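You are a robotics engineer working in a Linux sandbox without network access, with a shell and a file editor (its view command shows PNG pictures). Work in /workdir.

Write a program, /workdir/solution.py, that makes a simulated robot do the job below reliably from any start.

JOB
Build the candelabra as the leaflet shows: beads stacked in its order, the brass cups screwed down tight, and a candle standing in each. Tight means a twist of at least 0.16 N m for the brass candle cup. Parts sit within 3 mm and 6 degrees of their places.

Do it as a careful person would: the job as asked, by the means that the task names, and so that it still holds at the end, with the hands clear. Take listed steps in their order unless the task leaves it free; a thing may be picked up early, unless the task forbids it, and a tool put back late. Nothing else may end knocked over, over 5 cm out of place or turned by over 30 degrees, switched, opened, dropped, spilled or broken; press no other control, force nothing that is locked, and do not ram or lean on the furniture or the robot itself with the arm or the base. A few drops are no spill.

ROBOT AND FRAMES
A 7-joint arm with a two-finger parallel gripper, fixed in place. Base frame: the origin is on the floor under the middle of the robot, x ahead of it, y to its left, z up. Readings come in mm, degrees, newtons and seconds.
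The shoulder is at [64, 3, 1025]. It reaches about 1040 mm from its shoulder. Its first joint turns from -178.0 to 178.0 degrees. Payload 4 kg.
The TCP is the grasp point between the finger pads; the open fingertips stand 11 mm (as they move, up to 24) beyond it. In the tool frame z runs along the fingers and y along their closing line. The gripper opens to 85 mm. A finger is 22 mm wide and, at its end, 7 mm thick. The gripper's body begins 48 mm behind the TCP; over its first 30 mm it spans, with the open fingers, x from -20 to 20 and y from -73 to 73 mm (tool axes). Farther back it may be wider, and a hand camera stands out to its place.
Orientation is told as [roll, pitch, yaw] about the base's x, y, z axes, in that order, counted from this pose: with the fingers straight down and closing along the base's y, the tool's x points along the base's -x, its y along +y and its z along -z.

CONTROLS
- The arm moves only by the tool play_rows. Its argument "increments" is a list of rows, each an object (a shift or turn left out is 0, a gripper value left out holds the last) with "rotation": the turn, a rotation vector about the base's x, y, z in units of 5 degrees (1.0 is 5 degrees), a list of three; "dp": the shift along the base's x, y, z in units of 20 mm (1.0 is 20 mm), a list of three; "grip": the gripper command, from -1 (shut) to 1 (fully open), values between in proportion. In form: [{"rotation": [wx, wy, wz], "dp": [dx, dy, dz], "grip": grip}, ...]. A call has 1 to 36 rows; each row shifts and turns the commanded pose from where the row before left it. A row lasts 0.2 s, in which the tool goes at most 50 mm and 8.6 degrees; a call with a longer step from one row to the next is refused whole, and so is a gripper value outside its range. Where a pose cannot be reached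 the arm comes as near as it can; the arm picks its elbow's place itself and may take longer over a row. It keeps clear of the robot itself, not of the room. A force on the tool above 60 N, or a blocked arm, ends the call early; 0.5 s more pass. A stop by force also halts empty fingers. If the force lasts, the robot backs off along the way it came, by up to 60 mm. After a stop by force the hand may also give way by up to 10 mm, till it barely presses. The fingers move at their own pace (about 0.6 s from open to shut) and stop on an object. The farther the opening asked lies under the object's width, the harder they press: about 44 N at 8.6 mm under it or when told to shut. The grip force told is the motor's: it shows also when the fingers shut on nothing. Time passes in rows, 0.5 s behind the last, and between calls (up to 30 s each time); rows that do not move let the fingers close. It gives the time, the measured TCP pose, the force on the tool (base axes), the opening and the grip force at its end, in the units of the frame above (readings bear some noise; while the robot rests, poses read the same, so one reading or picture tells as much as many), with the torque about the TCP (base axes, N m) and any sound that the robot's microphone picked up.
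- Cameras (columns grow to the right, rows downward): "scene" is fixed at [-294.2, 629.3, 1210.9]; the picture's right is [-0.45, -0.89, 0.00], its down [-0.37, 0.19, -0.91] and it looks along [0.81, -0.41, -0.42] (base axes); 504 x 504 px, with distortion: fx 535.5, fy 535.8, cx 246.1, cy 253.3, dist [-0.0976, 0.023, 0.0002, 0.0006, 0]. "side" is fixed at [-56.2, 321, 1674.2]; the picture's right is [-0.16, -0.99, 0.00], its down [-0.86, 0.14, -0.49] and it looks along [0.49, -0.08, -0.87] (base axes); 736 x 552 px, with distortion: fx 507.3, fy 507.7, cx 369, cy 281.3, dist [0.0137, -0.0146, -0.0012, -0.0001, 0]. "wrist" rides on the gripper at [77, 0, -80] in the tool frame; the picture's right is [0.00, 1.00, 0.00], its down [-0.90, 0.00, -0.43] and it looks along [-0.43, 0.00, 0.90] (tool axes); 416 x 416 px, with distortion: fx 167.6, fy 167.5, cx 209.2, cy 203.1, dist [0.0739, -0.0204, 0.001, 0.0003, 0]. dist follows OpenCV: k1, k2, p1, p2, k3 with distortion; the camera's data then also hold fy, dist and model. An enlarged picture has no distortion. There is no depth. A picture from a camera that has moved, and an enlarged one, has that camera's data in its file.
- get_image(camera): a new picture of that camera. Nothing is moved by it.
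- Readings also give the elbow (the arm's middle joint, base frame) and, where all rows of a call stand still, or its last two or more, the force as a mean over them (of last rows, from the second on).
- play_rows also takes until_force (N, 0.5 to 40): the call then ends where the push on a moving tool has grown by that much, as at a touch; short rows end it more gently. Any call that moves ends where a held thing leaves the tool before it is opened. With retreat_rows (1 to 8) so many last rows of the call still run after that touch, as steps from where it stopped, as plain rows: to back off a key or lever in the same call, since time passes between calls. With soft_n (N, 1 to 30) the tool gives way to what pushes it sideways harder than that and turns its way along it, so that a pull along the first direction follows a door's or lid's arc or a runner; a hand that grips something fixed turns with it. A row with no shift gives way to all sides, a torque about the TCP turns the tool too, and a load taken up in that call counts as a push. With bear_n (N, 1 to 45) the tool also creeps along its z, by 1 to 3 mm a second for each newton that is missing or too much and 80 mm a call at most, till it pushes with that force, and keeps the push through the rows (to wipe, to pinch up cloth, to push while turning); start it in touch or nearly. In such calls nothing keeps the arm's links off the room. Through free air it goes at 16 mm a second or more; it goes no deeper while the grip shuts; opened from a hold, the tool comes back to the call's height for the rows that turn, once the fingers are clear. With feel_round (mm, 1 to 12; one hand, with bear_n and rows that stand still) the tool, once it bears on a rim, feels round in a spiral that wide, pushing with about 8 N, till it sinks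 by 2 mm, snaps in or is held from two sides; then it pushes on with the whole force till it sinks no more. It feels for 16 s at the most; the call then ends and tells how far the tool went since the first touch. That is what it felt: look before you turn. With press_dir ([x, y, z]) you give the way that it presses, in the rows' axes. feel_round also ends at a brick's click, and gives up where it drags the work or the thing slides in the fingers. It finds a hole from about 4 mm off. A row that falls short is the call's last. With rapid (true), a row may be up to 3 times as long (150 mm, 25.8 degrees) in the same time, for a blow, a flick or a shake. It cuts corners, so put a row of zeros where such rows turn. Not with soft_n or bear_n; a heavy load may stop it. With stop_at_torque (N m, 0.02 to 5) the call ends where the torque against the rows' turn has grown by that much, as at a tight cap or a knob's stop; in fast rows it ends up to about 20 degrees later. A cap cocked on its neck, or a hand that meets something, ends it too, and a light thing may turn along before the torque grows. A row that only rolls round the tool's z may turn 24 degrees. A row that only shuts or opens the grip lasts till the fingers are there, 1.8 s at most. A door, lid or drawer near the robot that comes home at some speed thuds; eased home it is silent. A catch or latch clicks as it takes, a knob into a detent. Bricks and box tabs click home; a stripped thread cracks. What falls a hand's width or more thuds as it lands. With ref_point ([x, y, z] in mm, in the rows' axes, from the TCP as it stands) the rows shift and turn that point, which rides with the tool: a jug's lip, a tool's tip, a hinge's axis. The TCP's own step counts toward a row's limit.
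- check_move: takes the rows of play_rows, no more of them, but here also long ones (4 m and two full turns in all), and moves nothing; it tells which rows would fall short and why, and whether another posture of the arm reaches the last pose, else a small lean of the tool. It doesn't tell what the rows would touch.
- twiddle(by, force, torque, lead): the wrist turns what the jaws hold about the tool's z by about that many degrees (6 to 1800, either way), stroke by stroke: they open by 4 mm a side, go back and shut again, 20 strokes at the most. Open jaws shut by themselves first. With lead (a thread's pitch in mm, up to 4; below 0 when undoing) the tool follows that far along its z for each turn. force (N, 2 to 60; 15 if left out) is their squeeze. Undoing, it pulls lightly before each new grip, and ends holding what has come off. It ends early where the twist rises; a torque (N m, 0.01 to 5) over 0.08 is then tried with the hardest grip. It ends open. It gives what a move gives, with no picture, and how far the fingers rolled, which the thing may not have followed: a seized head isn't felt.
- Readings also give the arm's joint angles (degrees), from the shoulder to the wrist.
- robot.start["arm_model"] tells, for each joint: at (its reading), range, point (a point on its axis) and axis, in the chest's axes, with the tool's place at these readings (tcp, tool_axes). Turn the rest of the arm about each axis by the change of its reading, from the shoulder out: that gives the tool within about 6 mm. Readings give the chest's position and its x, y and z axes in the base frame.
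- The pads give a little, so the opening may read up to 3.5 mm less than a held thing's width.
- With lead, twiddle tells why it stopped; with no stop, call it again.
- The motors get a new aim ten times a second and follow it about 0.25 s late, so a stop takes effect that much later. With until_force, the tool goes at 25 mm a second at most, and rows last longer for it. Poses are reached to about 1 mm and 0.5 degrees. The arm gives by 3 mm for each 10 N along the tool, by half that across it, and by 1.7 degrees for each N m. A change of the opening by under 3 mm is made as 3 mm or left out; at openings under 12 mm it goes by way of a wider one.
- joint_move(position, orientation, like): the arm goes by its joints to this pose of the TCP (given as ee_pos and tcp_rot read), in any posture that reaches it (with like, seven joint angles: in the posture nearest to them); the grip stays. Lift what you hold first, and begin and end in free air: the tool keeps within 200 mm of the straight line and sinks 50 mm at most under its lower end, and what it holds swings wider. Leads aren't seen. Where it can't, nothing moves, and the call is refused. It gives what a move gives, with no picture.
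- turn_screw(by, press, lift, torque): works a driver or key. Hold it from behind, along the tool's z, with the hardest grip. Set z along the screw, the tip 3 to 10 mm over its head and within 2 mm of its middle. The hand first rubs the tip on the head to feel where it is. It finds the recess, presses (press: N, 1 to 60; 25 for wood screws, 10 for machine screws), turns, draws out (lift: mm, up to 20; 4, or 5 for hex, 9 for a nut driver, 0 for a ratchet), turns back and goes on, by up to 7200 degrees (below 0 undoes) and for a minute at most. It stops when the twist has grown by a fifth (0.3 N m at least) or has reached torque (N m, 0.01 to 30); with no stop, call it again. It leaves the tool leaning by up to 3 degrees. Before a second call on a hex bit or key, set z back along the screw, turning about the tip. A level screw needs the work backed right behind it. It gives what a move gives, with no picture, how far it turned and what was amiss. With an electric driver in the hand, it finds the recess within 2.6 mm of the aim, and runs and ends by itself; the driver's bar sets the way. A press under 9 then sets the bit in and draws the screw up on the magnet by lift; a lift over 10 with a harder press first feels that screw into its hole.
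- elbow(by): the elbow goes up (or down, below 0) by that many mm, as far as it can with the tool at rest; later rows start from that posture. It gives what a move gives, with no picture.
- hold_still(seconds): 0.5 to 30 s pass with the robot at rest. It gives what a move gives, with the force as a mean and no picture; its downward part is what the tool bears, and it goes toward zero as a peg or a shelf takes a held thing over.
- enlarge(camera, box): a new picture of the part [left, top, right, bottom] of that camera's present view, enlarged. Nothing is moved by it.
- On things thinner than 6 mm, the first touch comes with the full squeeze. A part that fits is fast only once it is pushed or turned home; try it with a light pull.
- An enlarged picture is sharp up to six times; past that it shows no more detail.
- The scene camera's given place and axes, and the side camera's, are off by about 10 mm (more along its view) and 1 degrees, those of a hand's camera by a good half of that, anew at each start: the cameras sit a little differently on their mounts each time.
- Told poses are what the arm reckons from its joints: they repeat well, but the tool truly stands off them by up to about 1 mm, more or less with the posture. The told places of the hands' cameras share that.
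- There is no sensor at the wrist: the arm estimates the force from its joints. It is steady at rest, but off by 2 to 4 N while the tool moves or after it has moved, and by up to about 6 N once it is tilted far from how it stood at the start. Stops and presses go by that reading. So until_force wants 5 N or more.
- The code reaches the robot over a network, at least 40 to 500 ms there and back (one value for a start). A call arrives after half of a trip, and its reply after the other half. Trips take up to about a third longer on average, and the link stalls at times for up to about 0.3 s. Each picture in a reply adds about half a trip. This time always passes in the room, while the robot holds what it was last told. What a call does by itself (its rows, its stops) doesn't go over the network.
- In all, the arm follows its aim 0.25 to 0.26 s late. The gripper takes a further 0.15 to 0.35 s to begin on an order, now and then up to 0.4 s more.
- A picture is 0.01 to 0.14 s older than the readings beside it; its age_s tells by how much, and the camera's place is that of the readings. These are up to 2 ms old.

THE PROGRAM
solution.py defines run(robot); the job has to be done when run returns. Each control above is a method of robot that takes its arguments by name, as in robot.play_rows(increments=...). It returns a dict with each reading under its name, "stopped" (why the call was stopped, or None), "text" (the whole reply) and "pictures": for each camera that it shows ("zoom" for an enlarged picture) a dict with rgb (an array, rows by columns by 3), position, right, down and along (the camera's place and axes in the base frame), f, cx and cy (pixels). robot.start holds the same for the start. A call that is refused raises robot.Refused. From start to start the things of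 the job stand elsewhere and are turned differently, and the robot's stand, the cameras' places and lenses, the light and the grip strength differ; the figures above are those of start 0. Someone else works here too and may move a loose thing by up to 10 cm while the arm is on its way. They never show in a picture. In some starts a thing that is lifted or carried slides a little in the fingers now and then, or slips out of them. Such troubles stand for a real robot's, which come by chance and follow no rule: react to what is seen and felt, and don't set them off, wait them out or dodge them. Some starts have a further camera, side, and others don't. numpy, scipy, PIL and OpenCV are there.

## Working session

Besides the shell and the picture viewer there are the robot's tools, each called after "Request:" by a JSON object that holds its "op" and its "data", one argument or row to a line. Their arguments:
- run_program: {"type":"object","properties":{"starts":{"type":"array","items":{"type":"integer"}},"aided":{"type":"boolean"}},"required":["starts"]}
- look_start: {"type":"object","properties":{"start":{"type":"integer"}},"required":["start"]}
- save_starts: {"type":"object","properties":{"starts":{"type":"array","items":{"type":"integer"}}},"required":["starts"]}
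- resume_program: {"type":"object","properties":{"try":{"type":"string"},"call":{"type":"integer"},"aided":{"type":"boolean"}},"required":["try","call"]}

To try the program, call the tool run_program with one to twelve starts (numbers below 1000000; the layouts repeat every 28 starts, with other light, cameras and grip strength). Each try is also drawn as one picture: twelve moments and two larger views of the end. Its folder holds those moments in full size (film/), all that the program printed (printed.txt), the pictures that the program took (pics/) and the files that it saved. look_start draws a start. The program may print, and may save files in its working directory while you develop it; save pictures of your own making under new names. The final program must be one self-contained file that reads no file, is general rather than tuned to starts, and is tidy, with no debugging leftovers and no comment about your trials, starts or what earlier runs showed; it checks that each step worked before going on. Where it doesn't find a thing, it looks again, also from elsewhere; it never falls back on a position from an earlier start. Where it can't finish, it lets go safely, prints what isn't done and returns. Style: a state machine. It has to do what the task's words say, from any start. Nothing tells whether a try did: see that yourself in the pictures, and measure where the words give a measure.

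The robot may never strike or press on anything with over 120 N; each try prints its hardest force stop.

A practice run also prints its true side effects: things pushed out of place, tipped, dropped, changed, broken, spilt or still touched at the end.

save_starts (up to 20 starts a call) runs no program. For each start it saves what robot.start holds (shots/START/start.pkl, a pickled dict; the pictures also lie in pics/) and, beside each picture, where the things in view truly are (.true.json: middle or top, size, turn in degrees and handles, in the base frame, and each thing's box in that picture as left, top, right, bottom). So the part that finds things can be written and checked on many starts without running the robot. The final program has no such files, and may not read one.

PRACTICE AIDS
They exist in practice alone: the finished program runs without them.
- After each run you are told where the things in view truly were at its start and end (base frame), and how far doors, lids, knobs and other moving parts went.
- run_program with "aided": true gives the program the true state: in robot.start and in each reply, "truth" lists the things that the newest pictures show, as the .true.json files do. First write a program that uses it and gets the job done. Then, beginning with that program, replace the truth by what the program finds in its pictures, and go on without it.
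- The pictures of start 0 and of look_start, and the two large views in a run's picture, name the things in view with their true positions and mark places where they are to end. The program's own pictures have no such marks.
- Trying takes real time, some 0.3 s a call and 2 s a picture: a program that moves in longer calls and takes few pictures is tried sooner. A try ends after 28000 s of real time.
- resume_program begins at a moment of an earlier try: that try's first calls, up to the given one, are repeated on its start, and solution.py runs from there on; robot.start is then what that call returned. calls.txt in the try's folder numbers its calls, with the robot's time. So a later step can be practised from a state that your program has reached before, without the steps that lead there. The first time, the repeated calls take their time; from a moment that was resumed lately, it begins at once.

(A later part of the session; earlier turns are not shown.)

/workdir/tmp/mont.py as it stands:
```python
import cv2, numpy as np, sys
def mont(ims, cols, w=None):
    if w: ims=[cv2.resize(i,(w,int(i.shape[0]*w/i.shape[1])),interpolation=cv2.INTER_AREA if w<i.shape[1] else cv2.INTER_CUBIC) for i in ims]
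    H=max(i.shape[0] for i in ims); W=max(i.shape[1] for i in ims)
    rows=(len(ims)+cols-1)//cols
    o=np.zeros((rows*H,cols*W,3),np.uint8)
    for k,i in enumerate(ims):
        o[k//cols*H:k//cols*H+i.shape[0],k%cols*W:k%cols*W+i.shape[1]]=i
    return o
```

View /workdir/tmp/a.png

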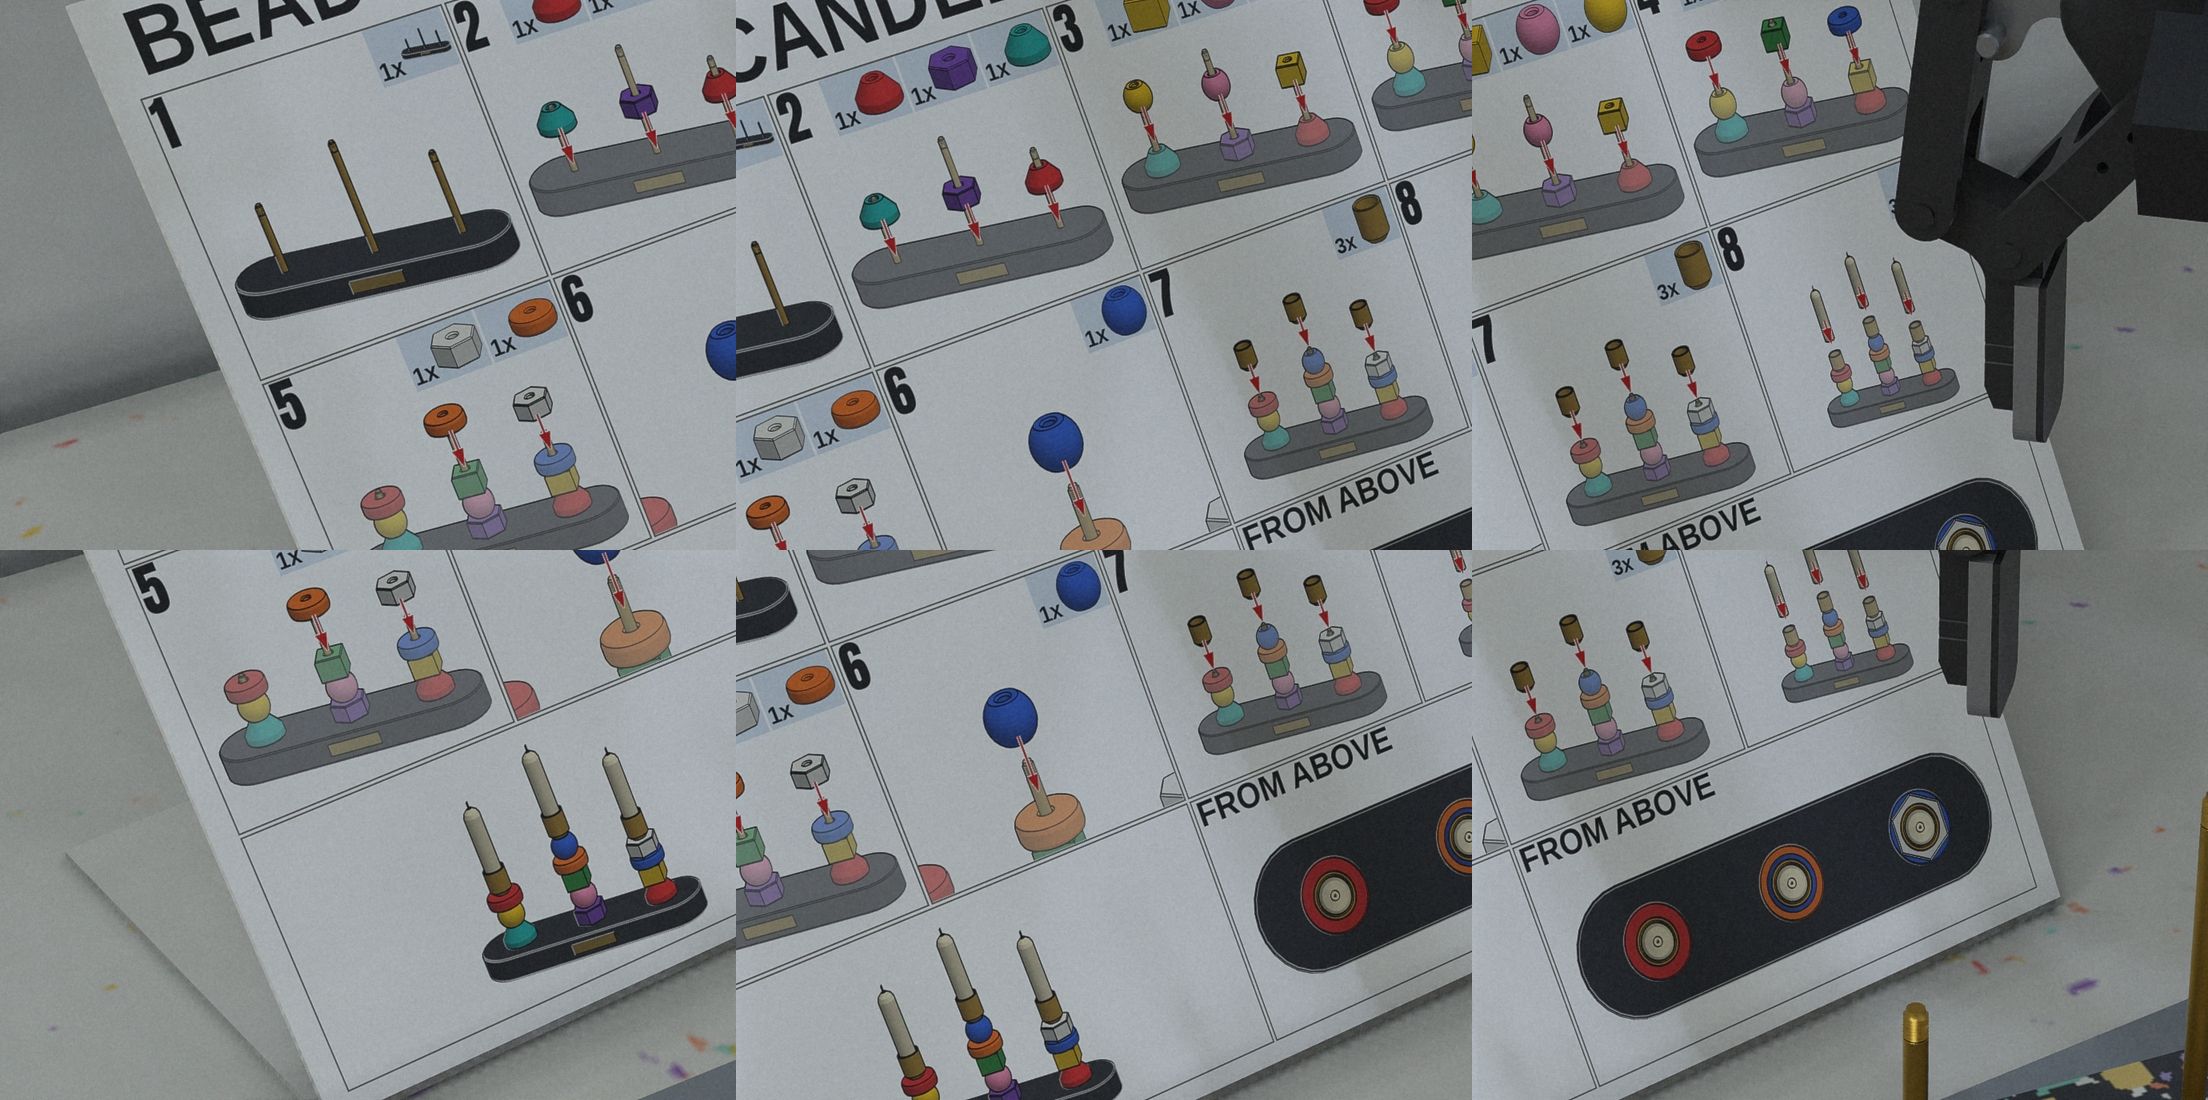

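View /workdir/runs/003_start13/pics/008_zoom.png

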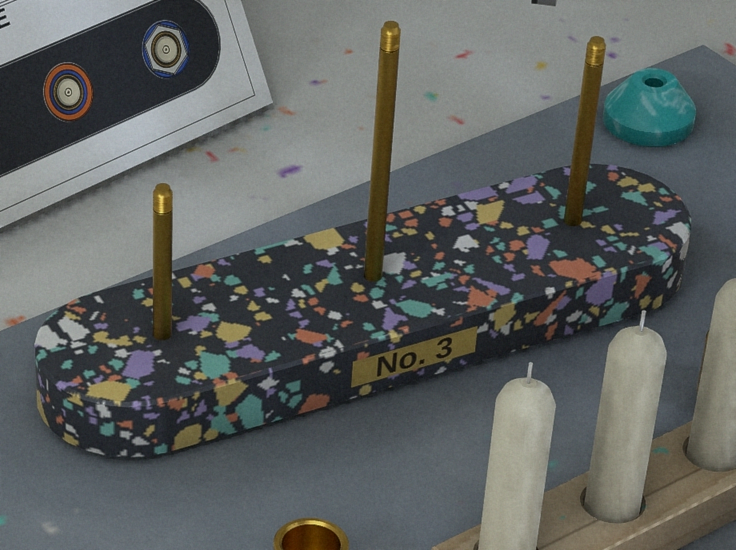

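```bash
cd /workdir; python3 - <<'E'
import json,pickle,numpy as np
for s in range(28):
    T={}
    for c in ['side','scene','wrist']:
        for t in json.load(open(f'/workdir/shots/{s}/pics/000_{c}.true.json'))['things']:
            T[(t['name'],tuple(t['centre']))]=t
    b=[t for t in T.values() if 'base' in t['name']][0]
    c=np.array(b['centre'][:2]); a=np.radians(b['yaw']); u=np.array([np.cos(a),np.sin(a)])
    d=[]
    for k,h in ((-105,68),(0,118),(105,86)):
        r=np.linalg.norm(c+k*u-[60,0]); z=779+h+22+310-1025
        d.append(int(np.hypot(r,z)))
    far=sorted([(int(np.linalg.norm(np.array(t['centre'][:2])-[60,0])),t['name'][:-5]) for t in T.values() if 'bead' in t['name']])
    tl=[(t['name'][:-5],t['tilt']) for t in T.values() if t['tilt']]
    print(s,d,'near',far[0][0],'far',far[-2:],tl)
E
python3 - <<'E'
import cv2,numpy as np,sys
sys.path.insert(0,'/workdir/tmp')
from mont import *
ref=cv2.imread('/workdir/runs/003_start13/pics/001_zoom.png')
sift=cv2.SIFT_create()
m=np.zeros(ref.shape[:2],np.uint8)
k0,d0=sift.detectAndCompute(ref,None)
cv2.imwrite('/workdir/tmp/ref.png',ref)
out=[]
for s in range(28):
    best=None
    for c in ['side','scene']:
        im=cv2.imread(f'/workdir/shots/{s}/pics/000_{c}.png'); im=cv2.resize(im,None,fx=2,fy=2,interpolation=cv2.INTER_CUBIC)
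        k,d=sift.detectAndCompute(im,None)
        ms=[a for a,b in cv2.BFMatcher().knnMatch(d0,d,k=2) if a.distance<.8*b.distance]
        if len(ms)<8: continue
        H,inl=cv2.findHomography(np.float32([k[a.trainIdx].pt for a in ms]),np.float32([k0[a.queryIdx].pt for a in ms]),cv2.RANSAC,4)
        if H is not None and (best is None or inl.sum()>best[0]): best=(inl.sum(),cv2.warpPerspective(im,H,(736,550)))
    o=best[1] if best else np.zeros_like(ref)
    cv2.putText(o,str(s),(10,500),0,2,(0,0,255),3); out.append(o)
cv2.imwrite('/workdir/tmp/a.png',mont(out,6,w=368))
E
```

```text
0 [611, 645, 671] near 360 far [(731, 'blue disc'), (771, 'teal cone')] [('green cube', 25), ('white hexagon', 16)]
1 [661, 700, 731] near 462 far [(850, 'yellow ball'), (901, 'red cone')] [('teal cone', 25), ('yellow ball', 180)]
2 [623, 637, 645] near 390 far [(733, 'teal cone'), (862, 'green cube')] [('orange disc', 15), ('blue disc', 22)]
3 [731, 657, 567] near 274 far [(756, 'teal cone'), (821, 'red cone')] [('teal cone', 26), ('red disc', 27), ('pink ball', 180), ('blue disc', 23)]
4 [727, 693, 651] near 347 far [(753, 'green cube'), (797, 'red cone')] [('red disc', 17), ('white hexagon', 15)]
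5 [722, 734, 740] near 395 far [(834, 'green cube'), (960, 'red cone')] [('teal cone', 16), ('red disc', 17), ('green cube', 24)]
6 [601, 648, 686] near 343 far [(757, 'yellow ball'), (840, 'purple hexagon')] [('orange disc', 20), ('red cone', 15)]
7 [614, 626, 630] near 504 far [(703, 'purple hexagon'), (707, 'yellow ball')] [('white hexagon', 17)]
8 [677, 700, 716] near 422 far [(763, 'yellow ball'), (807, 'green cube')] [('teal cone', 25), ('blue disc', 21)]
9 [600, 605, 604] near 379 far [(718, 'orange disc'), (741, 'green cube')] []
10 [651, 658, 659] near 349 far [(683, 'orange disc'), (729, 'yellow ball')] []
11 [686, 651, 607] near 342 far [(696, 'blue ball'), (760, 'green cube')] [('red cone', 21), ('yellow cube', 24), ('white hexagon', 16)]
12 [690, 674, 652] near 425 far [(719, 'white hexagon'), (780, 'blue ball')] [('blue ball', 180)]
13 [713, 731, 744] near 427 far [(731, 'white hexagon'), (842, 'teal cone')] [('yellow ball', 17), ('purple hexagon', 26), ('yellow cube', 23)]
14 [665, 692, 712] near 438 far [(755, 'yellow ball'), (774, 'blue disc')] [('purple hexagon', 16), ('white hexagon', 21)]
15 [670, 704, 732] near 386 far [(839, 'yellow ball'), (923, 'teal cone')] [('teal cone', 15), ('blue ball', 11), ('red cone', 15), ('white hexagon', 17)]
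16 [614, 641, 660] near 371 far [(747, 'blue disc'), (808, 'green cube')] [('teal cone', 20), ('red disc', 19), ('purple hexagon', 23), ('red cone', 16)]
17 [635, 696, 747] near 411 far [(661, 'blue ball'), (742, 'teal cone')] [('red cone', 23), ('blue disc', 28)]
18 [658, 681, 697] near 362 far [(786, 'red cone'), (832, 'green cube')] [('red disc', 22), ('green cube', 20)]
19 [760, 786, 806] near 404 far [(751, 'yellow ball'), (760, 'teal cone')] [('candelabra', 11), ('yellow cube', 90), ('white hexagon', 20)]
20 [664, 683, 697] near 436 far [(726, 'teal cone'), (769, 'purple hexagon')] [('green cube', 22), ('yellow cube', 23)]
21 [656, 684, 706] near 431 far [(777, 'yellow ball'), (867, 'teal cone')] [('red cone', 22)]
22 [608, 613, 611] near 300 far [(673, 'white hexagon'), (724, 'red cone')] [('blue disc', 26)]
23 [621, 608, 587] near 294 far [(686, 'green cube'), (728, 'purple hexagon')] [('red disc', 21), ('yellow cube', 90)]
24 [588, 633, 670] near 289 far [(802, 'green cube'), (812, 'yellow ball')] [('red disc', 13), ('white hexagon', 25)]
25 [628, 683, 729] near 414 far [(748, 'purple hexagon'), (810, 'teal cone')] [('green cube', 21)]
26 [671, 716, 753] near 349 far [(741, 'red cone'), (795, 'yellow ball')] []
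27 [587, 599, 604] near 297 far [(615, 'purple hexagon'), (680, 'blue ball')] [('yellow ball', 180), ('red disc', 27), ('yellow cube', 25)]
```

View /workdir/tmp/a.png

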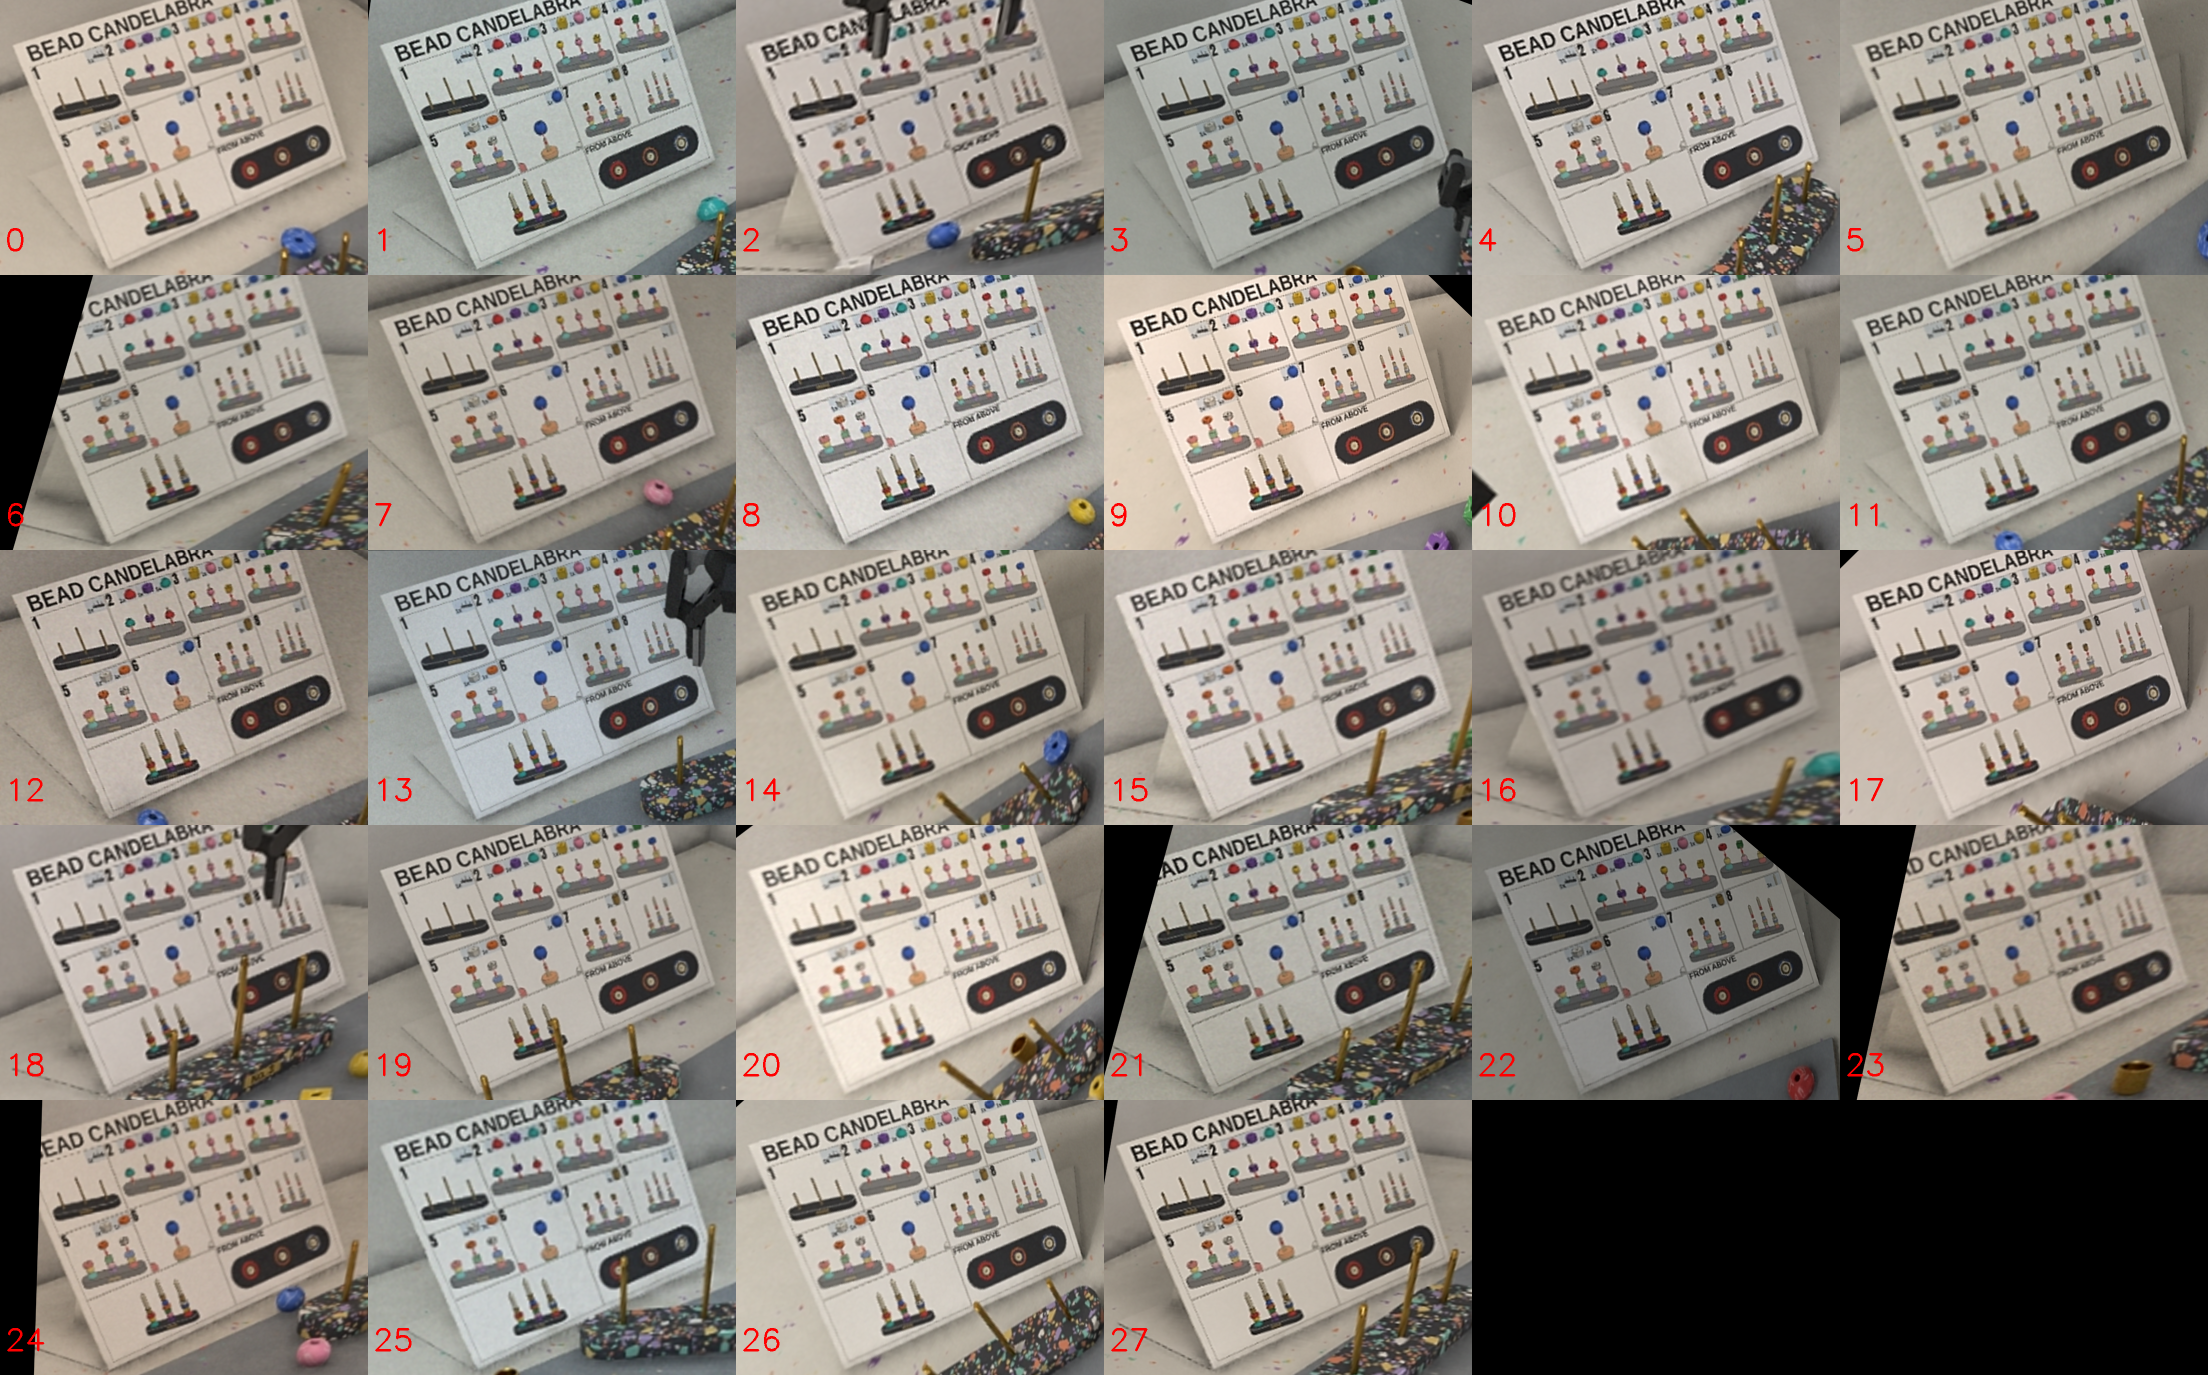

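```bash
cd /workdir; pip list 2>/dev/null | head -50; which gcc g++; python3 --version; python3 - <<'E'
import json,pickle,numpy as np
from scipy.spatial.transform import Rotation as Rot
np.set_printoptions(precision=4,suppress=True,linewidth=200)
for s in range(0,28,2):
    st=pickle.load(open(f'/workdir/shots/{s}/start.pkl','rb'))
    m=st['arm_model']; w=st['pictures']['wrist']
    R=np.array(m['tool_axes']).T
    R2=Rot.from_euler('xyz',st['tcp_rot'],degrees=True).as_matrix()@np.diag([-1,1,-1])
    p=np.array(st['ee_pos'])
    P=np.array(m['point'])
    print(s,R.T@(w['position']-p),R.T@w['along'],R2.T@w['along'],w['f'],w['cx'],w['cy'],w['dist'],w['rgb'].shape, st['joint angles'])
    print('    ',np.array(m['tcp'])+st['chest position']-p, np.linalg.norm(P[3]-P[1]),np.linalg.norm(P[5]-P[3]),np.linalg.norm(m['tcp']-P[5]), [ (c,st['pictures'][c]['rgb'].shape[:2],st['pictures'][c]['f'],st['pictures'][c]['position']) for c in ['scene']])
E
```

```text
Python 3.13.15
0 [ 76.8718   0.0868 -79.5315] [-0.4309 -0.0004  0.9024] [-0.4301 -0.001   0.9028] 167.6 209.2 203.1 [ 0.0739 -0.0204  0.001   0.0003  0.    ] (416, 416, 3) [124.9, -42.0, 78.1, 84.0, 42.1, 102.5, 140.3]
     [0.3 0.  0.1] 420.8295379366804 314.5240213401832 309.50066235793423 [('scene', (504, 504), 535.5, array([-294.2,  629.3, 1210.9]))]
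2 [ 77.1347  -0.1421 -79.2693] [-0.4308  0.0005  0.9024] [-0.4309  0.0002  0.9024] 167.6 209.2 203.1 [ 0.0739 -0.0204  0.001   0.0003  0.    ] (416, 416, 3) [61.7, 16.8, -2.3, 83.9, 0.6, 79.2, 115.9]
     [ 0.1 -0.1 -0.1] 420.81505438850445 314.38061326996615 309.50116316421173 [('scene', (504, 504), 506.0, array([-308.9,  531.2, 1133.4]))]
4 [ 77.0316  -0.1611 -80.0697] [-0.4295  0.0011  0.9031] [-0.4291  0.0017  0.9033] 167.6 209.2 203.1 [ 0.0739 -0.0204  0.001   0.0003  0.    ] (416, 416, 3) [-23.0, 17.8, -52.2, 100.5, 14.8, 69.0, 146.6]
     [-0.1 -0.2  0.2] 420.7719572404986 314.3974077501276 309.5013731795063 [('scene', (504, 504), 412.1, array([-241. ,  772.7, 1297.3]))]
6 [ 76.9159  -0.1079 -79.4846] [-0.431   0.0008  0.9024] [-0.4308  0.0009  0.9025] 167.6 209.2 203.1 [ 0.0739 -0.0204  0.001   0.0003  0.    ] (416, 416, 3) [48.2, 14.8, 0.2, 84.7, -0.1, 80.6, 132.0]
     [-0.1  0.1 -0. ] 420.764946258597 314.4595681482756 309.50008077543373 [('scene', (504, 504), 577.5, array([-176. ,  641.1, 1182. ]))]
8 [ 77.0559   0.0026 -79.7462] [-0.4307  0.      0.9025] [-0.4301  0.001   0.9028] 167.6 209.2 203.1 [ 0.0739 -0.0204  0.001   0.0003  0.    ] (416, 416, 3) [-27.0, 25.0, -63.2, 91.0, 22.6, 78.0, 141.3]
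     [0.  0.2 0.1] 420.8276012810947 314.42329748286784 309.50051696241155 [('scene', (504, 504), 613.4, array([-531.1,  933.2, 1175.5]))]
10 [ 76.8922  -0.2374 -79.5078] [-0.4303  0.0004  0.9027] [-0.4304  0.0009  0.9027] 167.6 209.2 203.1 [ 0.0739 -0.0204  0.001   0.0003  0.    ] (416, 416, 3) [27.1, 23.5, -13.8, 75.8, 5.5, 81.3, 139.4]
     [-0.1 -0.1 -0.1] 420.81789410622736 314.4393105195341 309.50016155084637 [('scene', (504, 504), 446.9, array([-405.5,  455.3, 1239.3]))]
12 [ 76.6924  -0.006  -79.5078] [-0.4313 -0.0013  0.9021] [-0.4314 -0.0006  0.9021] 167.6 209.2 203.1 [ 0.0739 -0.0204  0.001   0.0003  0.    ] (416, 416, 3) [37.9, 17.1, -1.6, 78.4, 0.4, 84.5, 140.7]
     [0.2 0.1 0. ] 420.73356177039165 314.4001431297384 309.50027463638867 [('scene', (504, 504), 613.4, array([-727.3,  303.1, 1259.2]))]
14 [ 76.8999   0.3387 -79.5   ] [-0.4303 -0.0007  0.9027] [-0.4303 -0.0004  0.9027] 167.6 209.2 203.1 [ 0.0739 -0.0204  0.001   0.0003  0.    ] (416, 416, 3) [80.8, 7.0, -1.7, 89.1, 0.2, 83.9, 97.5]
     [-0.1  0.1  0. ] 420.73431046207776 314.4761358195563 309.50006462034867 [('scene', (504, 504), 454.3, array([-228.9,  810.3, 1097.5]))]
16 [ 76.808   -0.0077 -79.6923] [-0.4293 -0.0006  0.9032] [-0.4292 -0.0006  0.9032] 167.6 209.2 203.1 [ 0.0739 -0.0204  0.001   0.0003  0.    ] (416, 416, 3) [127.8, -47.4, 76.8, 91.4, 46.4, 98.6, 132.1]
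     [-0.1 -0.1  0.1] 420.80753320253194 314.3777981982824 309.50008077543373 [('scene', (504, 504), 481.7, array([-366.4,  459. , 1262.6]))]
18 [ 77.0521  -0.1207 -79.9464] [-0.431  -0.0006  0.9024] [-0.4315  0.0002  0.9021] 167.6 209.2 203.1 [ 0.0739 -0.0204  0.001   0.0003  0.    ] (416, 416, 3) [51.1, 16.3, -2.3, 88.6, 0.7, 75.1, 126.5]
     [0.1 0.  0. ] 420.7549049030801 314.3764622232396 309.50027463638867 [('scene', (504, 504), 519.5, array([-411.8,  448.1, 1219.7]))]
20 [ 76.8239  -0.0714 -79.677 ] [-0.43    0.0017  0.9029] [-0.4297  0.0009  0.903 ] 167.6 209.2 203.1 [ 0.0739 -0.0204  0.001   0.0003  0.    ] (416, 416, 3) [64.7, 16.8, -2.7, 80.1, 0.8, 83.2, 112.7]
     [ 0.  -0.1  0.2] 420.75429884910267 314.4336177955532 309.50016155084637 [('scene', (504, 504), 366.6, array([-227.8,  883.8, 1243.6]))]
22 [ 76.824   -0.2091 -79.6769] [-0.4305  0.0003  0.9026] [-0.4302  0.      0.9027] 167.6 209.2 203.1 [ 0.0739 -0.0204  0.001   0.0003  0.    ] (416, 416, 3) [73.5, 15.0, 0.0, 81.3, 0.0, 83.7, 106.5]
     [ 0.  -0.2  0. ] 420.7068575623649 314.52996677582246 309.50016155084637 [('scene', (504, 504), 613.4, array([-740.3,  665.2, 1307.2]))]
24 [ 77.0127  -0.0447 -79.4849] [-0.4316 -0.0003  0.9021] [-0.431   0.0003  0.9024] 167.6 209.2 203.1 [ 0.0739 -0.0204  0.001   0.0003  0.    ] (416, 416, 3) [-43.5, 41.3, -94.0, 86.5, 41.4, 95.2, 132.9]
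     [ 0.1  0.1 -0.1] 420.85100688961165 314.42243876670125 309.50029079146276 [('scene', (504, 504), 534.5, array([-369.7,  381.2, 1144.7]))]
26 [ 77.3174  -0.047  -79.679 ] [-0.4284  0.      0.9036] [-0.4289  0.001   0.9034] 167.6 209.2 203.1 [ 0.0739 -0.0204  0.001   0.0003  0.    ] (416, 416, 3) [85.0, 20.6, 0.9, 86.2, -0.2, 73.0, 96.0]
     [-0.3  0.  -0.2] 420.75313427234266 314.4695374754127 309.50143779956824 [('scene', (504, 504), 424.0, array([-275.3,  766.6, 1160.2]))]which: no gcc in (/usr/local/sbin:/usr/local/bin:/usr/sbin:/usr/bin:/sbin:/bin)
which: no g++ in (/usr/local/sbin:/usr/local/bin:/usr/sbin:/usr/bin:/sbin:/bin)
```

View /workdir/tmp/scene0.png

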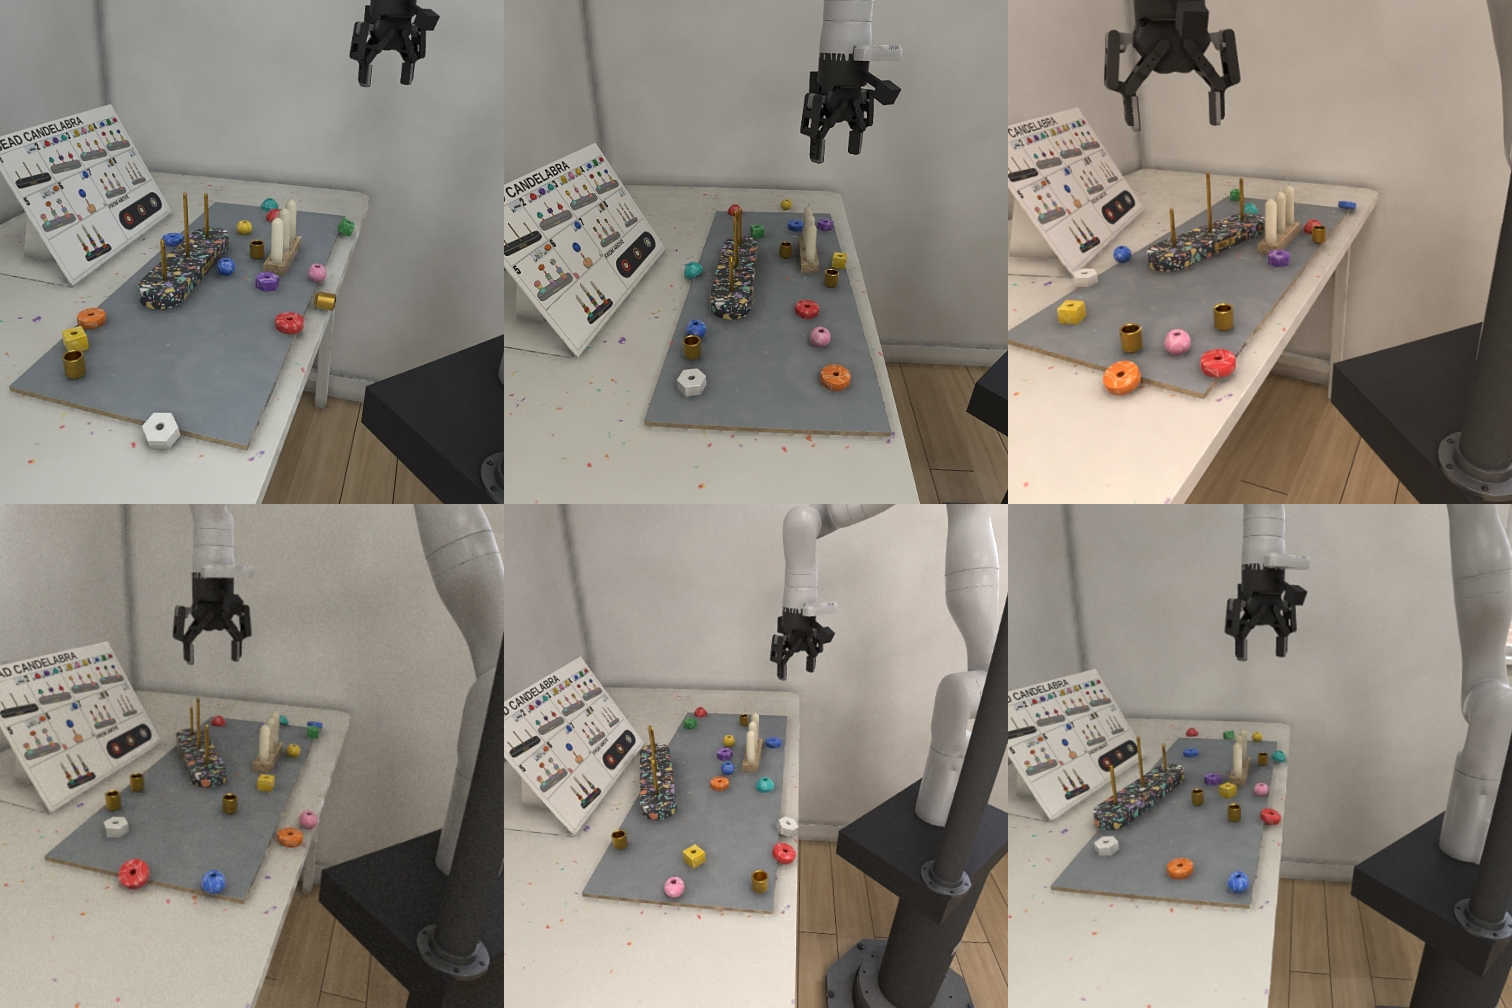

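```bash
mkdir -p /workdir/dev; cd /workdir; cat > dev/ex.py <<'E'
"""exploration helpers"""
import numpy as np, cv2, pickle, time
from scipy.spatial.transform import Rotation as Rot
np.set_printoptions(precision=2,suppress=True,linewidth=200)
R0=np.diag([-1.,1,-1]); Z=np.array([0,0,1.])
SH=np.array([60.,0,1025])
def rv(v): return Rot.from_rotvec(v).as_matrix()
def lg(R): return Rot.from_matrix(R).as_rotvec()
def rz(a): return rv([0,0,a])
def unit(v): v=np.asarray(v,float); return v/np.linalg.norm(v)
def swing(a,b):
    c=np.cross(a,b); s=np.linalg.norm(c)
    return np.eye(3) if s<1e-9 else rv(c/s*np.arctan2(s,a@b))
def wrap(a): return (a+np.pi)%(2*np.pi)-np.pi
CA=np.radians(25.48)
CP=np.array([76.95,-.05,-79.6]); CR=np.array([[0,1,0],[-np.cos(CA),0,-np.sin(CA)],[-np.sin(CA),0,np.cos(CA)]]).T
def tool_R(camdir,tilt=0):
    """camdir: azimuth (deg) of the camera side; tilt>0: camera up"""
    return rz(np.radians(camdir-180))@R0@rv([0,np.radians(tilt),0])
class Arm:
    def __init__(s,robot):
        s.r=robot; s.upd(robot.start); s.log=[]
    def upd(s,r):
        if 'ee_pos' in r:
            s.p=np.array(r['ee_pos']); s.R=Rot.from_euler('xyz',r['tcp_rot'],degrees=True).as_matrix()@R0; s.q=np.array(r['joint angles']); s.last=r
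        return r
    def dec(s,p,R):
        w=p-309.5*R[:,2]-SH; az=np.arctan2(w[1],w[0])
        S=swing(-Z,R[:,2]); x=S.T@R[:,0]
        d=p-SH
        return np.array([np.hypot(d[0],d[1]),np.arctan2(d[1],d[0]),p[2],*lg(S)[:2],az+wrap(np.arctan2(x[1],x[0])-az)])
    def comp(s,c):
        return np.array([SH[0]+c[0]*np.cos(c[1]),c[0]*np.sin(c[1]),c[2]]), rv([c[3],c[4],0])@rz(c[5]-np.pi)@R0
    def rows(s,poses,grip=None):
        out=[];p,R=s.p,s.R
        for p1,R1 in poses:
            row={'dp':((p1-p)/20).tolist(),'rotation':(np.degrees(lg(R1@R.T))/5).tolist()}
            if grip is not None: row['grip']=grip
            out.append(row); p,R=p1,R1
        return out
    def play(s,rows,**k):
        for i in range(0,len(rows),36):
            r=s.upd(s.r.play_rows(increments=rows[i:i+36],**k))
            if r['stopped']: print('STOP',r['stopped']); break
        return r
    def go(s,p,R,grip=None,step=45):
        p=np.array(p,float);a,b=s.dec(s.p,s.R),s.dec(p,R)
        n=1
        while True:
            P=[s.comp(a+(b-a)*t) for t in np.linspace(0,1,n+1)]
            if all(np.linalg.norm(x[0]-y[0])<step and np.linalg.norm(lg(x[1]@y[1].T))<np.radians(8) for x,y in zip(P,P[1:])): break
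            n+=1
        r=s.play(s.rows(P[1:],grip))
        print('go',p,'err',s.p-p,np.degrees(lg(s.R@R.T)),s.q,r['ft_force'])
        return r
    def line(s,p,R=None,grip=None,step=30,**k):
        p=np.array(p,float); R=s.R if R is None else R
        w=lg(R@s.R.T); n=int(max(np.linalg.norm(p-s.p)/step,np.degrees(np.linalg.norm(w))/8))+1
        r=s.play(s.rows([(s.p+(p-s.p)*t,rv(w*t)@s.R) for t in np.linspace(0,1,n+1)[1:]],grip),**k)
        print('line',p,'err',s.p-p,np.degrees(lg(s.R@R.T)),r['ft_force'],r['grip_width'])
        return r
    def grip(s,w):
        r=s.play([{'grip':float(np.clip(w/42.5-1,-1,1))}]); print('grip',w,r['grip_width'],r['gripper_force'],r['ft_force']); return r
    def home(s):
        s.line([s.p[0],s.p[1],max(s.p[2],1080)])
        az=np.degrees(np.arctan2(s.p[1],s.p[0]-60))
        R=tool_R(az+130)
        e=Rot.from_matrix(R@R0).as_euler('xyz',degrees=True)
        r=s.upd(s.r.joint_move(position=s.p.tolist(),orientation=e.tolist(),like=[az,15,0,80,0,85,130]))
        print(r['text'])
    def pic(s,tag,box=None,cam='wrist'):
        r=s.r.enlarge(camera=cam,box=[int(b) for b in box]) if box is not None else s.r.get_image(camera=cam)
        P=dict(r['pictures']['zoom' if box is not None else cam]); P['tag']=tag; P['p']=s.p; P['R']=s.R; P['cam']=cam; P['width']=s.last['grip_width']
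        s.log.append(P); return P
    def zoom(s,tag,X,rad):
        c=(s.R@CR).T@(np.array(X)-s.p-s.R@CP)
        x,y=c[:2]/c[2]; r2=x*x+y*y; k=1+.0739*r2-.0204*r2*r2
        u,v=209.2+167.6*x*k,203.1+167.5*y*k; h=max(35,rad/c[2]*167.6)
        u=np.clip(u,h,416-h); v=np.clip(v,h,416-h)
        return s.pic(tag,[u-h,v-h,u+h,v+h])
    def view(s,X,camdir,tilt,dist,off=0):
        R=tool_R(camdir,tilt); d=R@CR@rv([np.radians(off),0,0])@Z
        return np.array(X)-d*dist-R@CP,R
    def save(s,n='log.pkl'): pickle.dump(s.log,open(n,'wb'))
E
cat > solution.py <<'E'
import sys; sys.path.insert(0,'/workdir/dev')
from ex import *
def run(robot):
    t0=time.time()
    A=Arm(robot); T=robot.start['truth']
    A.home()
    base=np.array([589,308,779.])
    for cd,tilt,dist in [(170,25,450),(170,0,300),(120,25,280),(60,0,280),(30,25,280),(-50,0,280),(-110,20,280)]:
        A.go(*A.view(base,cd,tilt,dist)); A.pic('cal'); A.zoom('calz',base,170)
    print(time.time()-t0)
    for t in T:
        if t['name'] in ('red cone bead','blue ball bead','orange disc bead','yellow cube bead','purple hexagon bead'):
            c=np.array(t['centre']); az=np.degrees(np.arctan2(c[1],c[0]-60))
            for cd,tilt in [(az-60,25),(az-60,-20)]:
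                p,R=A.view(c,cd,tilt,270 if tilt>0 else 280); 
                if p[2]<930: p[2]=930
                A.go(p,R); A.zoom(t['name'],c,35)
    print(time.time()-t0)
    A.go([400,250,1000],tool_R(-60,0))
    import json
    cam=robot.start['pictures']['scene']
    for w in (85,40,0):
        A.grip(w)
        for cd in (-60,30):
            A.go([400,250,1000],tool_R(cd,0))
            c=A.p+[0,0,60]-cam['position']; u=cam['cx']+cam['f']*(c@cam['right'])/(c@cam['along']); v=cam['cy']+cam['f']*(c@cam['down'])/(c@cam['along'])
            A.pic('grip',[u-80,v-85,u+80,v+75],'scene')
        A.pic('gripw')
    print(time.time()-t0)
    A.save()
E
```

```text
(no output)
```

Request:
{"op": "run_program", "data": {
  "starts": [0],
  "aided": true
}}

```text
start 0: the program ran to its end; ended at 80 s after 62 calls; force stops 0; side effects: none; picture: runs/004_start0/film.png
truly, at the start (base frame, mm): candelabra base middle [589.0, 308.0, 827.0], turned -44.0 degrees; teal cone bead middle [831.0, -5.0, 761.0], turned 44.0 degrees; yellow ball bead middle [711.0, 127.0, 763.0], turned -119.0 degrees; red disc bead middle [331.0, 238.0, 757.0], turned 126.0 degrees; purple hexagon bead middle [466.0, 203.0, 759.0], turned 43.0 degrees; pink ball bead middle [448.0, 107.0, 763.0], turned 27.0 degrees; green cube bead middle [623.0, -89.0, 758.0], turned -35.0 degrees; orange disc bead middle [483.0, 517.0, 757.0], turned 65.0 degrees; blue ball bead middle [548.0, 248.0, 763.0], turned -45.0 degrees; red cone bead middle [757.0, 21.0, 761.0], turned -162.0 degrees; yellow cube bead middle [423.0, 553.0, 762.0], turned 94.0 degrees; blue disc bead middle [732.0, 289.0, 757.0], turned 176.0 degrees; white hexagon bead middle [193.0, 497.0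, 755.0], turned 150.0 degrees; candle middle [516.0, 156.0, 805.0], turned -44.0 degrees; candle middle [555.0, 117.0, 805.0], turned -44.0 degrees; candle middle [594.0, 79.0, 805.0], turned -44.0 degrees
truly, at the end (base frame, mm): candelabra base middle [589.0, 308.0, 827.0], turned -44.0 degrees; teal cone bead middle [831.0, -5.0, 761.0], turned 44.0 degrees; yellow ball bead middle [711.0, 127.0, 763.0], turned -119.0 degrees; red disc bead middle [331.0, 238.0, 757.0], turned 126.0 degrees; purple hexagon bead middle [466.0, 203.0, 759.0], turned 43.0 degrees; pink ball bead middle [448.0, 107.0, 763.0], turned 27.0 degrees; green cube bead middle [623.0, -89.0, 758.0], turned -35.0 degrees; orange disc bead middle [483.0, 517.0, 757.0], turned 65.0 degrees; blue ball bead middle [548.0, 248.0, 763.0], turned -45.0 degrees; red cone bead middle [757.0, 21.0, 761.0], turned -162.0 degrees; yellow cube bead middle [423.0, 553.0, 762.0], turned 94.0 degrees; blue disc bead middle [732.0, 289.0, 757.0], turned 176.0 degrees; white hexagon bead middle [193.0, 497.0, 755.0], turned 150.0 degrees; candle middle [516.0, 156.0, 805.0], turned -44.0 degrees; candle middle [555.0, 117.0, 805.0], turned -44.0 degrees; candle middle [594.0, 79.0, 805.0], turned -44.0 degrees
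, -0.2, 0.6]
go [595.23 325.26 956.6 ] err [ 2.27 -6.76 -0.4 ] [3.27 1.24 7.6 ] [  36.5   68.4   16.3    8.1   -4.   117.4 -132.1] [1.6, 0.2, 0.3]
21.059927463531494
go [437.73 221.6  930.  ] err [-0.73 -0.1  -0.2 ] [0.06 0.08 0.03] [ 54.   22.1   8.9 108.5  28.7  48.5 -98.3] [0.4, -0.6, -1.3]
go [549.51 147.8  930.  ] err [-0.01 -0.    0.2 ] [0.   0.   0.03] [  1.8  44.6 -14.2  66.2  -4.5  84.  -45.6] [1.4, 0.9, 1.7]
go [449.6  522.41 930.  ] err [-0.2   0.39  0.3 ] [ 0.07 -0.11 -0.07] [ 63.7  46.6  -1.4  62.5  27.6  66.  -84.3] [-0.3, -1.2, -0.8]
go [581.79 500.79 930.  ] err [-50.79  11.11  -0.3 ] [ -2.63 -17.2   -0.15] [ 45.9  71.5 -12.5   4.3   9.9 105.6 -56.8] [1.4, 0.9, 0.6]
go [519.61 266.42 930.  ] err [-0.91  0.18 -0.1 ] [ 0.   -0.   -0.24] [ 47.2  31.9   5.   91.1  27.1  54.1 -91.8] [0.8, -0.4, 0.1]
go [631.87 193.35 930.  ] err [0.03 1.05 0.  ] [-0.08 -0.3   0.23] [  8.1  59.6 -13.6  34.7  -3.2  99.5 -49.4] [1.1, -0.1, 0.2]
go [739.16  49.76 930.  ] err [ 0.94 -1.36 -0.7 ] [ 0.34  0.21 -0.03] [ 17.8  51.2   8.7  53.3  17.7  68.6 -76.5] [1.3, -0.4, 0.0]
go [809.6  -64.18 930.  ] err [-35.6   61.98  -0.3 ] [-20.11 -12.54  -0.04] [  1.1  72.5   0.8   1.4   2.4 104.2 -58.5] [1.0, -0.3, -0.2]
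go [389.21 554.89 930.  ] err [ 0.39 -0.89 -0.3 ] [ 0.08 -0.21 -0.38] [ 71.9  45.6   3.   64.7  24.4  64.3 -83.2] [-1.2, -1.2, -1.6]
go [522.94 547.22 930.  ] err [-50.54   6.78  -0.2 ] [ -0.49 -16.3    0.3 ] [ 51.1  68.9  -9.1  10.2   5.3 102.8 -56.3] [1.5, -0.3, 0.3]
41.41886925697327
go [ 400.  250. 1000.] err [ 0.2 -1.   0. ] [ 0.02  0.36 -0.5 ] [ 35.7  18.1  -0.1  93.4  -0.2  68.7 -96.2] [1.5, -0.7, -0.1]
grip 85 85.3 0.0 [1.7, -0.8, -0.2]
go [ 400.  250. 1000.] err [-0.5  0.3  0.3] [ 0.15 -0.26  0.2 ] [ 36.   17.7  -0.3  93.9   0.1  68.  -96.1] [1.5, -0.9, -0.6]
go [ 400.  250. 1000.] err [-0.4 -0.1  0.1] [-0.09 -0.05  0.3 ] [ 23.6  19.  -17.1  93.2   6.   68.7 -11.8] [0.5, -0.2, 0.5]
grip 40 39.7 0.0 [0.6, 0.0, 0.4]
go [ 400.  250. 1000.] err [-0.6  0.1  0.1] [ 0.1  -0.17 -0.4 ] [ 36.5  17.7   0.3  93.9   0.   68.1 -96.5] [1.4, -0.7, 0.8]
go [ 400.  250. 1000.] err [ 0.  -0.1  0.4] [-0.17 -0.1   0.4 ] [ 24.   19.  -16.7  93.1   6.   68.8 -11.6] [0.9, -0.1, 0.4]
grip 0 0.0 35.3 [0.7, -0.1, 0.3]
go [ 400.  250. 1000.] err [0.4 0.  0.4] [-0.04 -0.14 -0.1 ] [ 36.7  17.9   0.7  93.6  -0.2  68.4 -96. ] [1.3, -0.5, 0.5]
go [ 400.  250. 1000.] err [ 0.7 -0.4  0.7] [-0.22 -0.01 -0.1 ] [ 24.3  19.1 -16.2  92.9   5.8  68.9 -11.8] [-0.3, 0.0, 0.0]
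59.43838429450989
```

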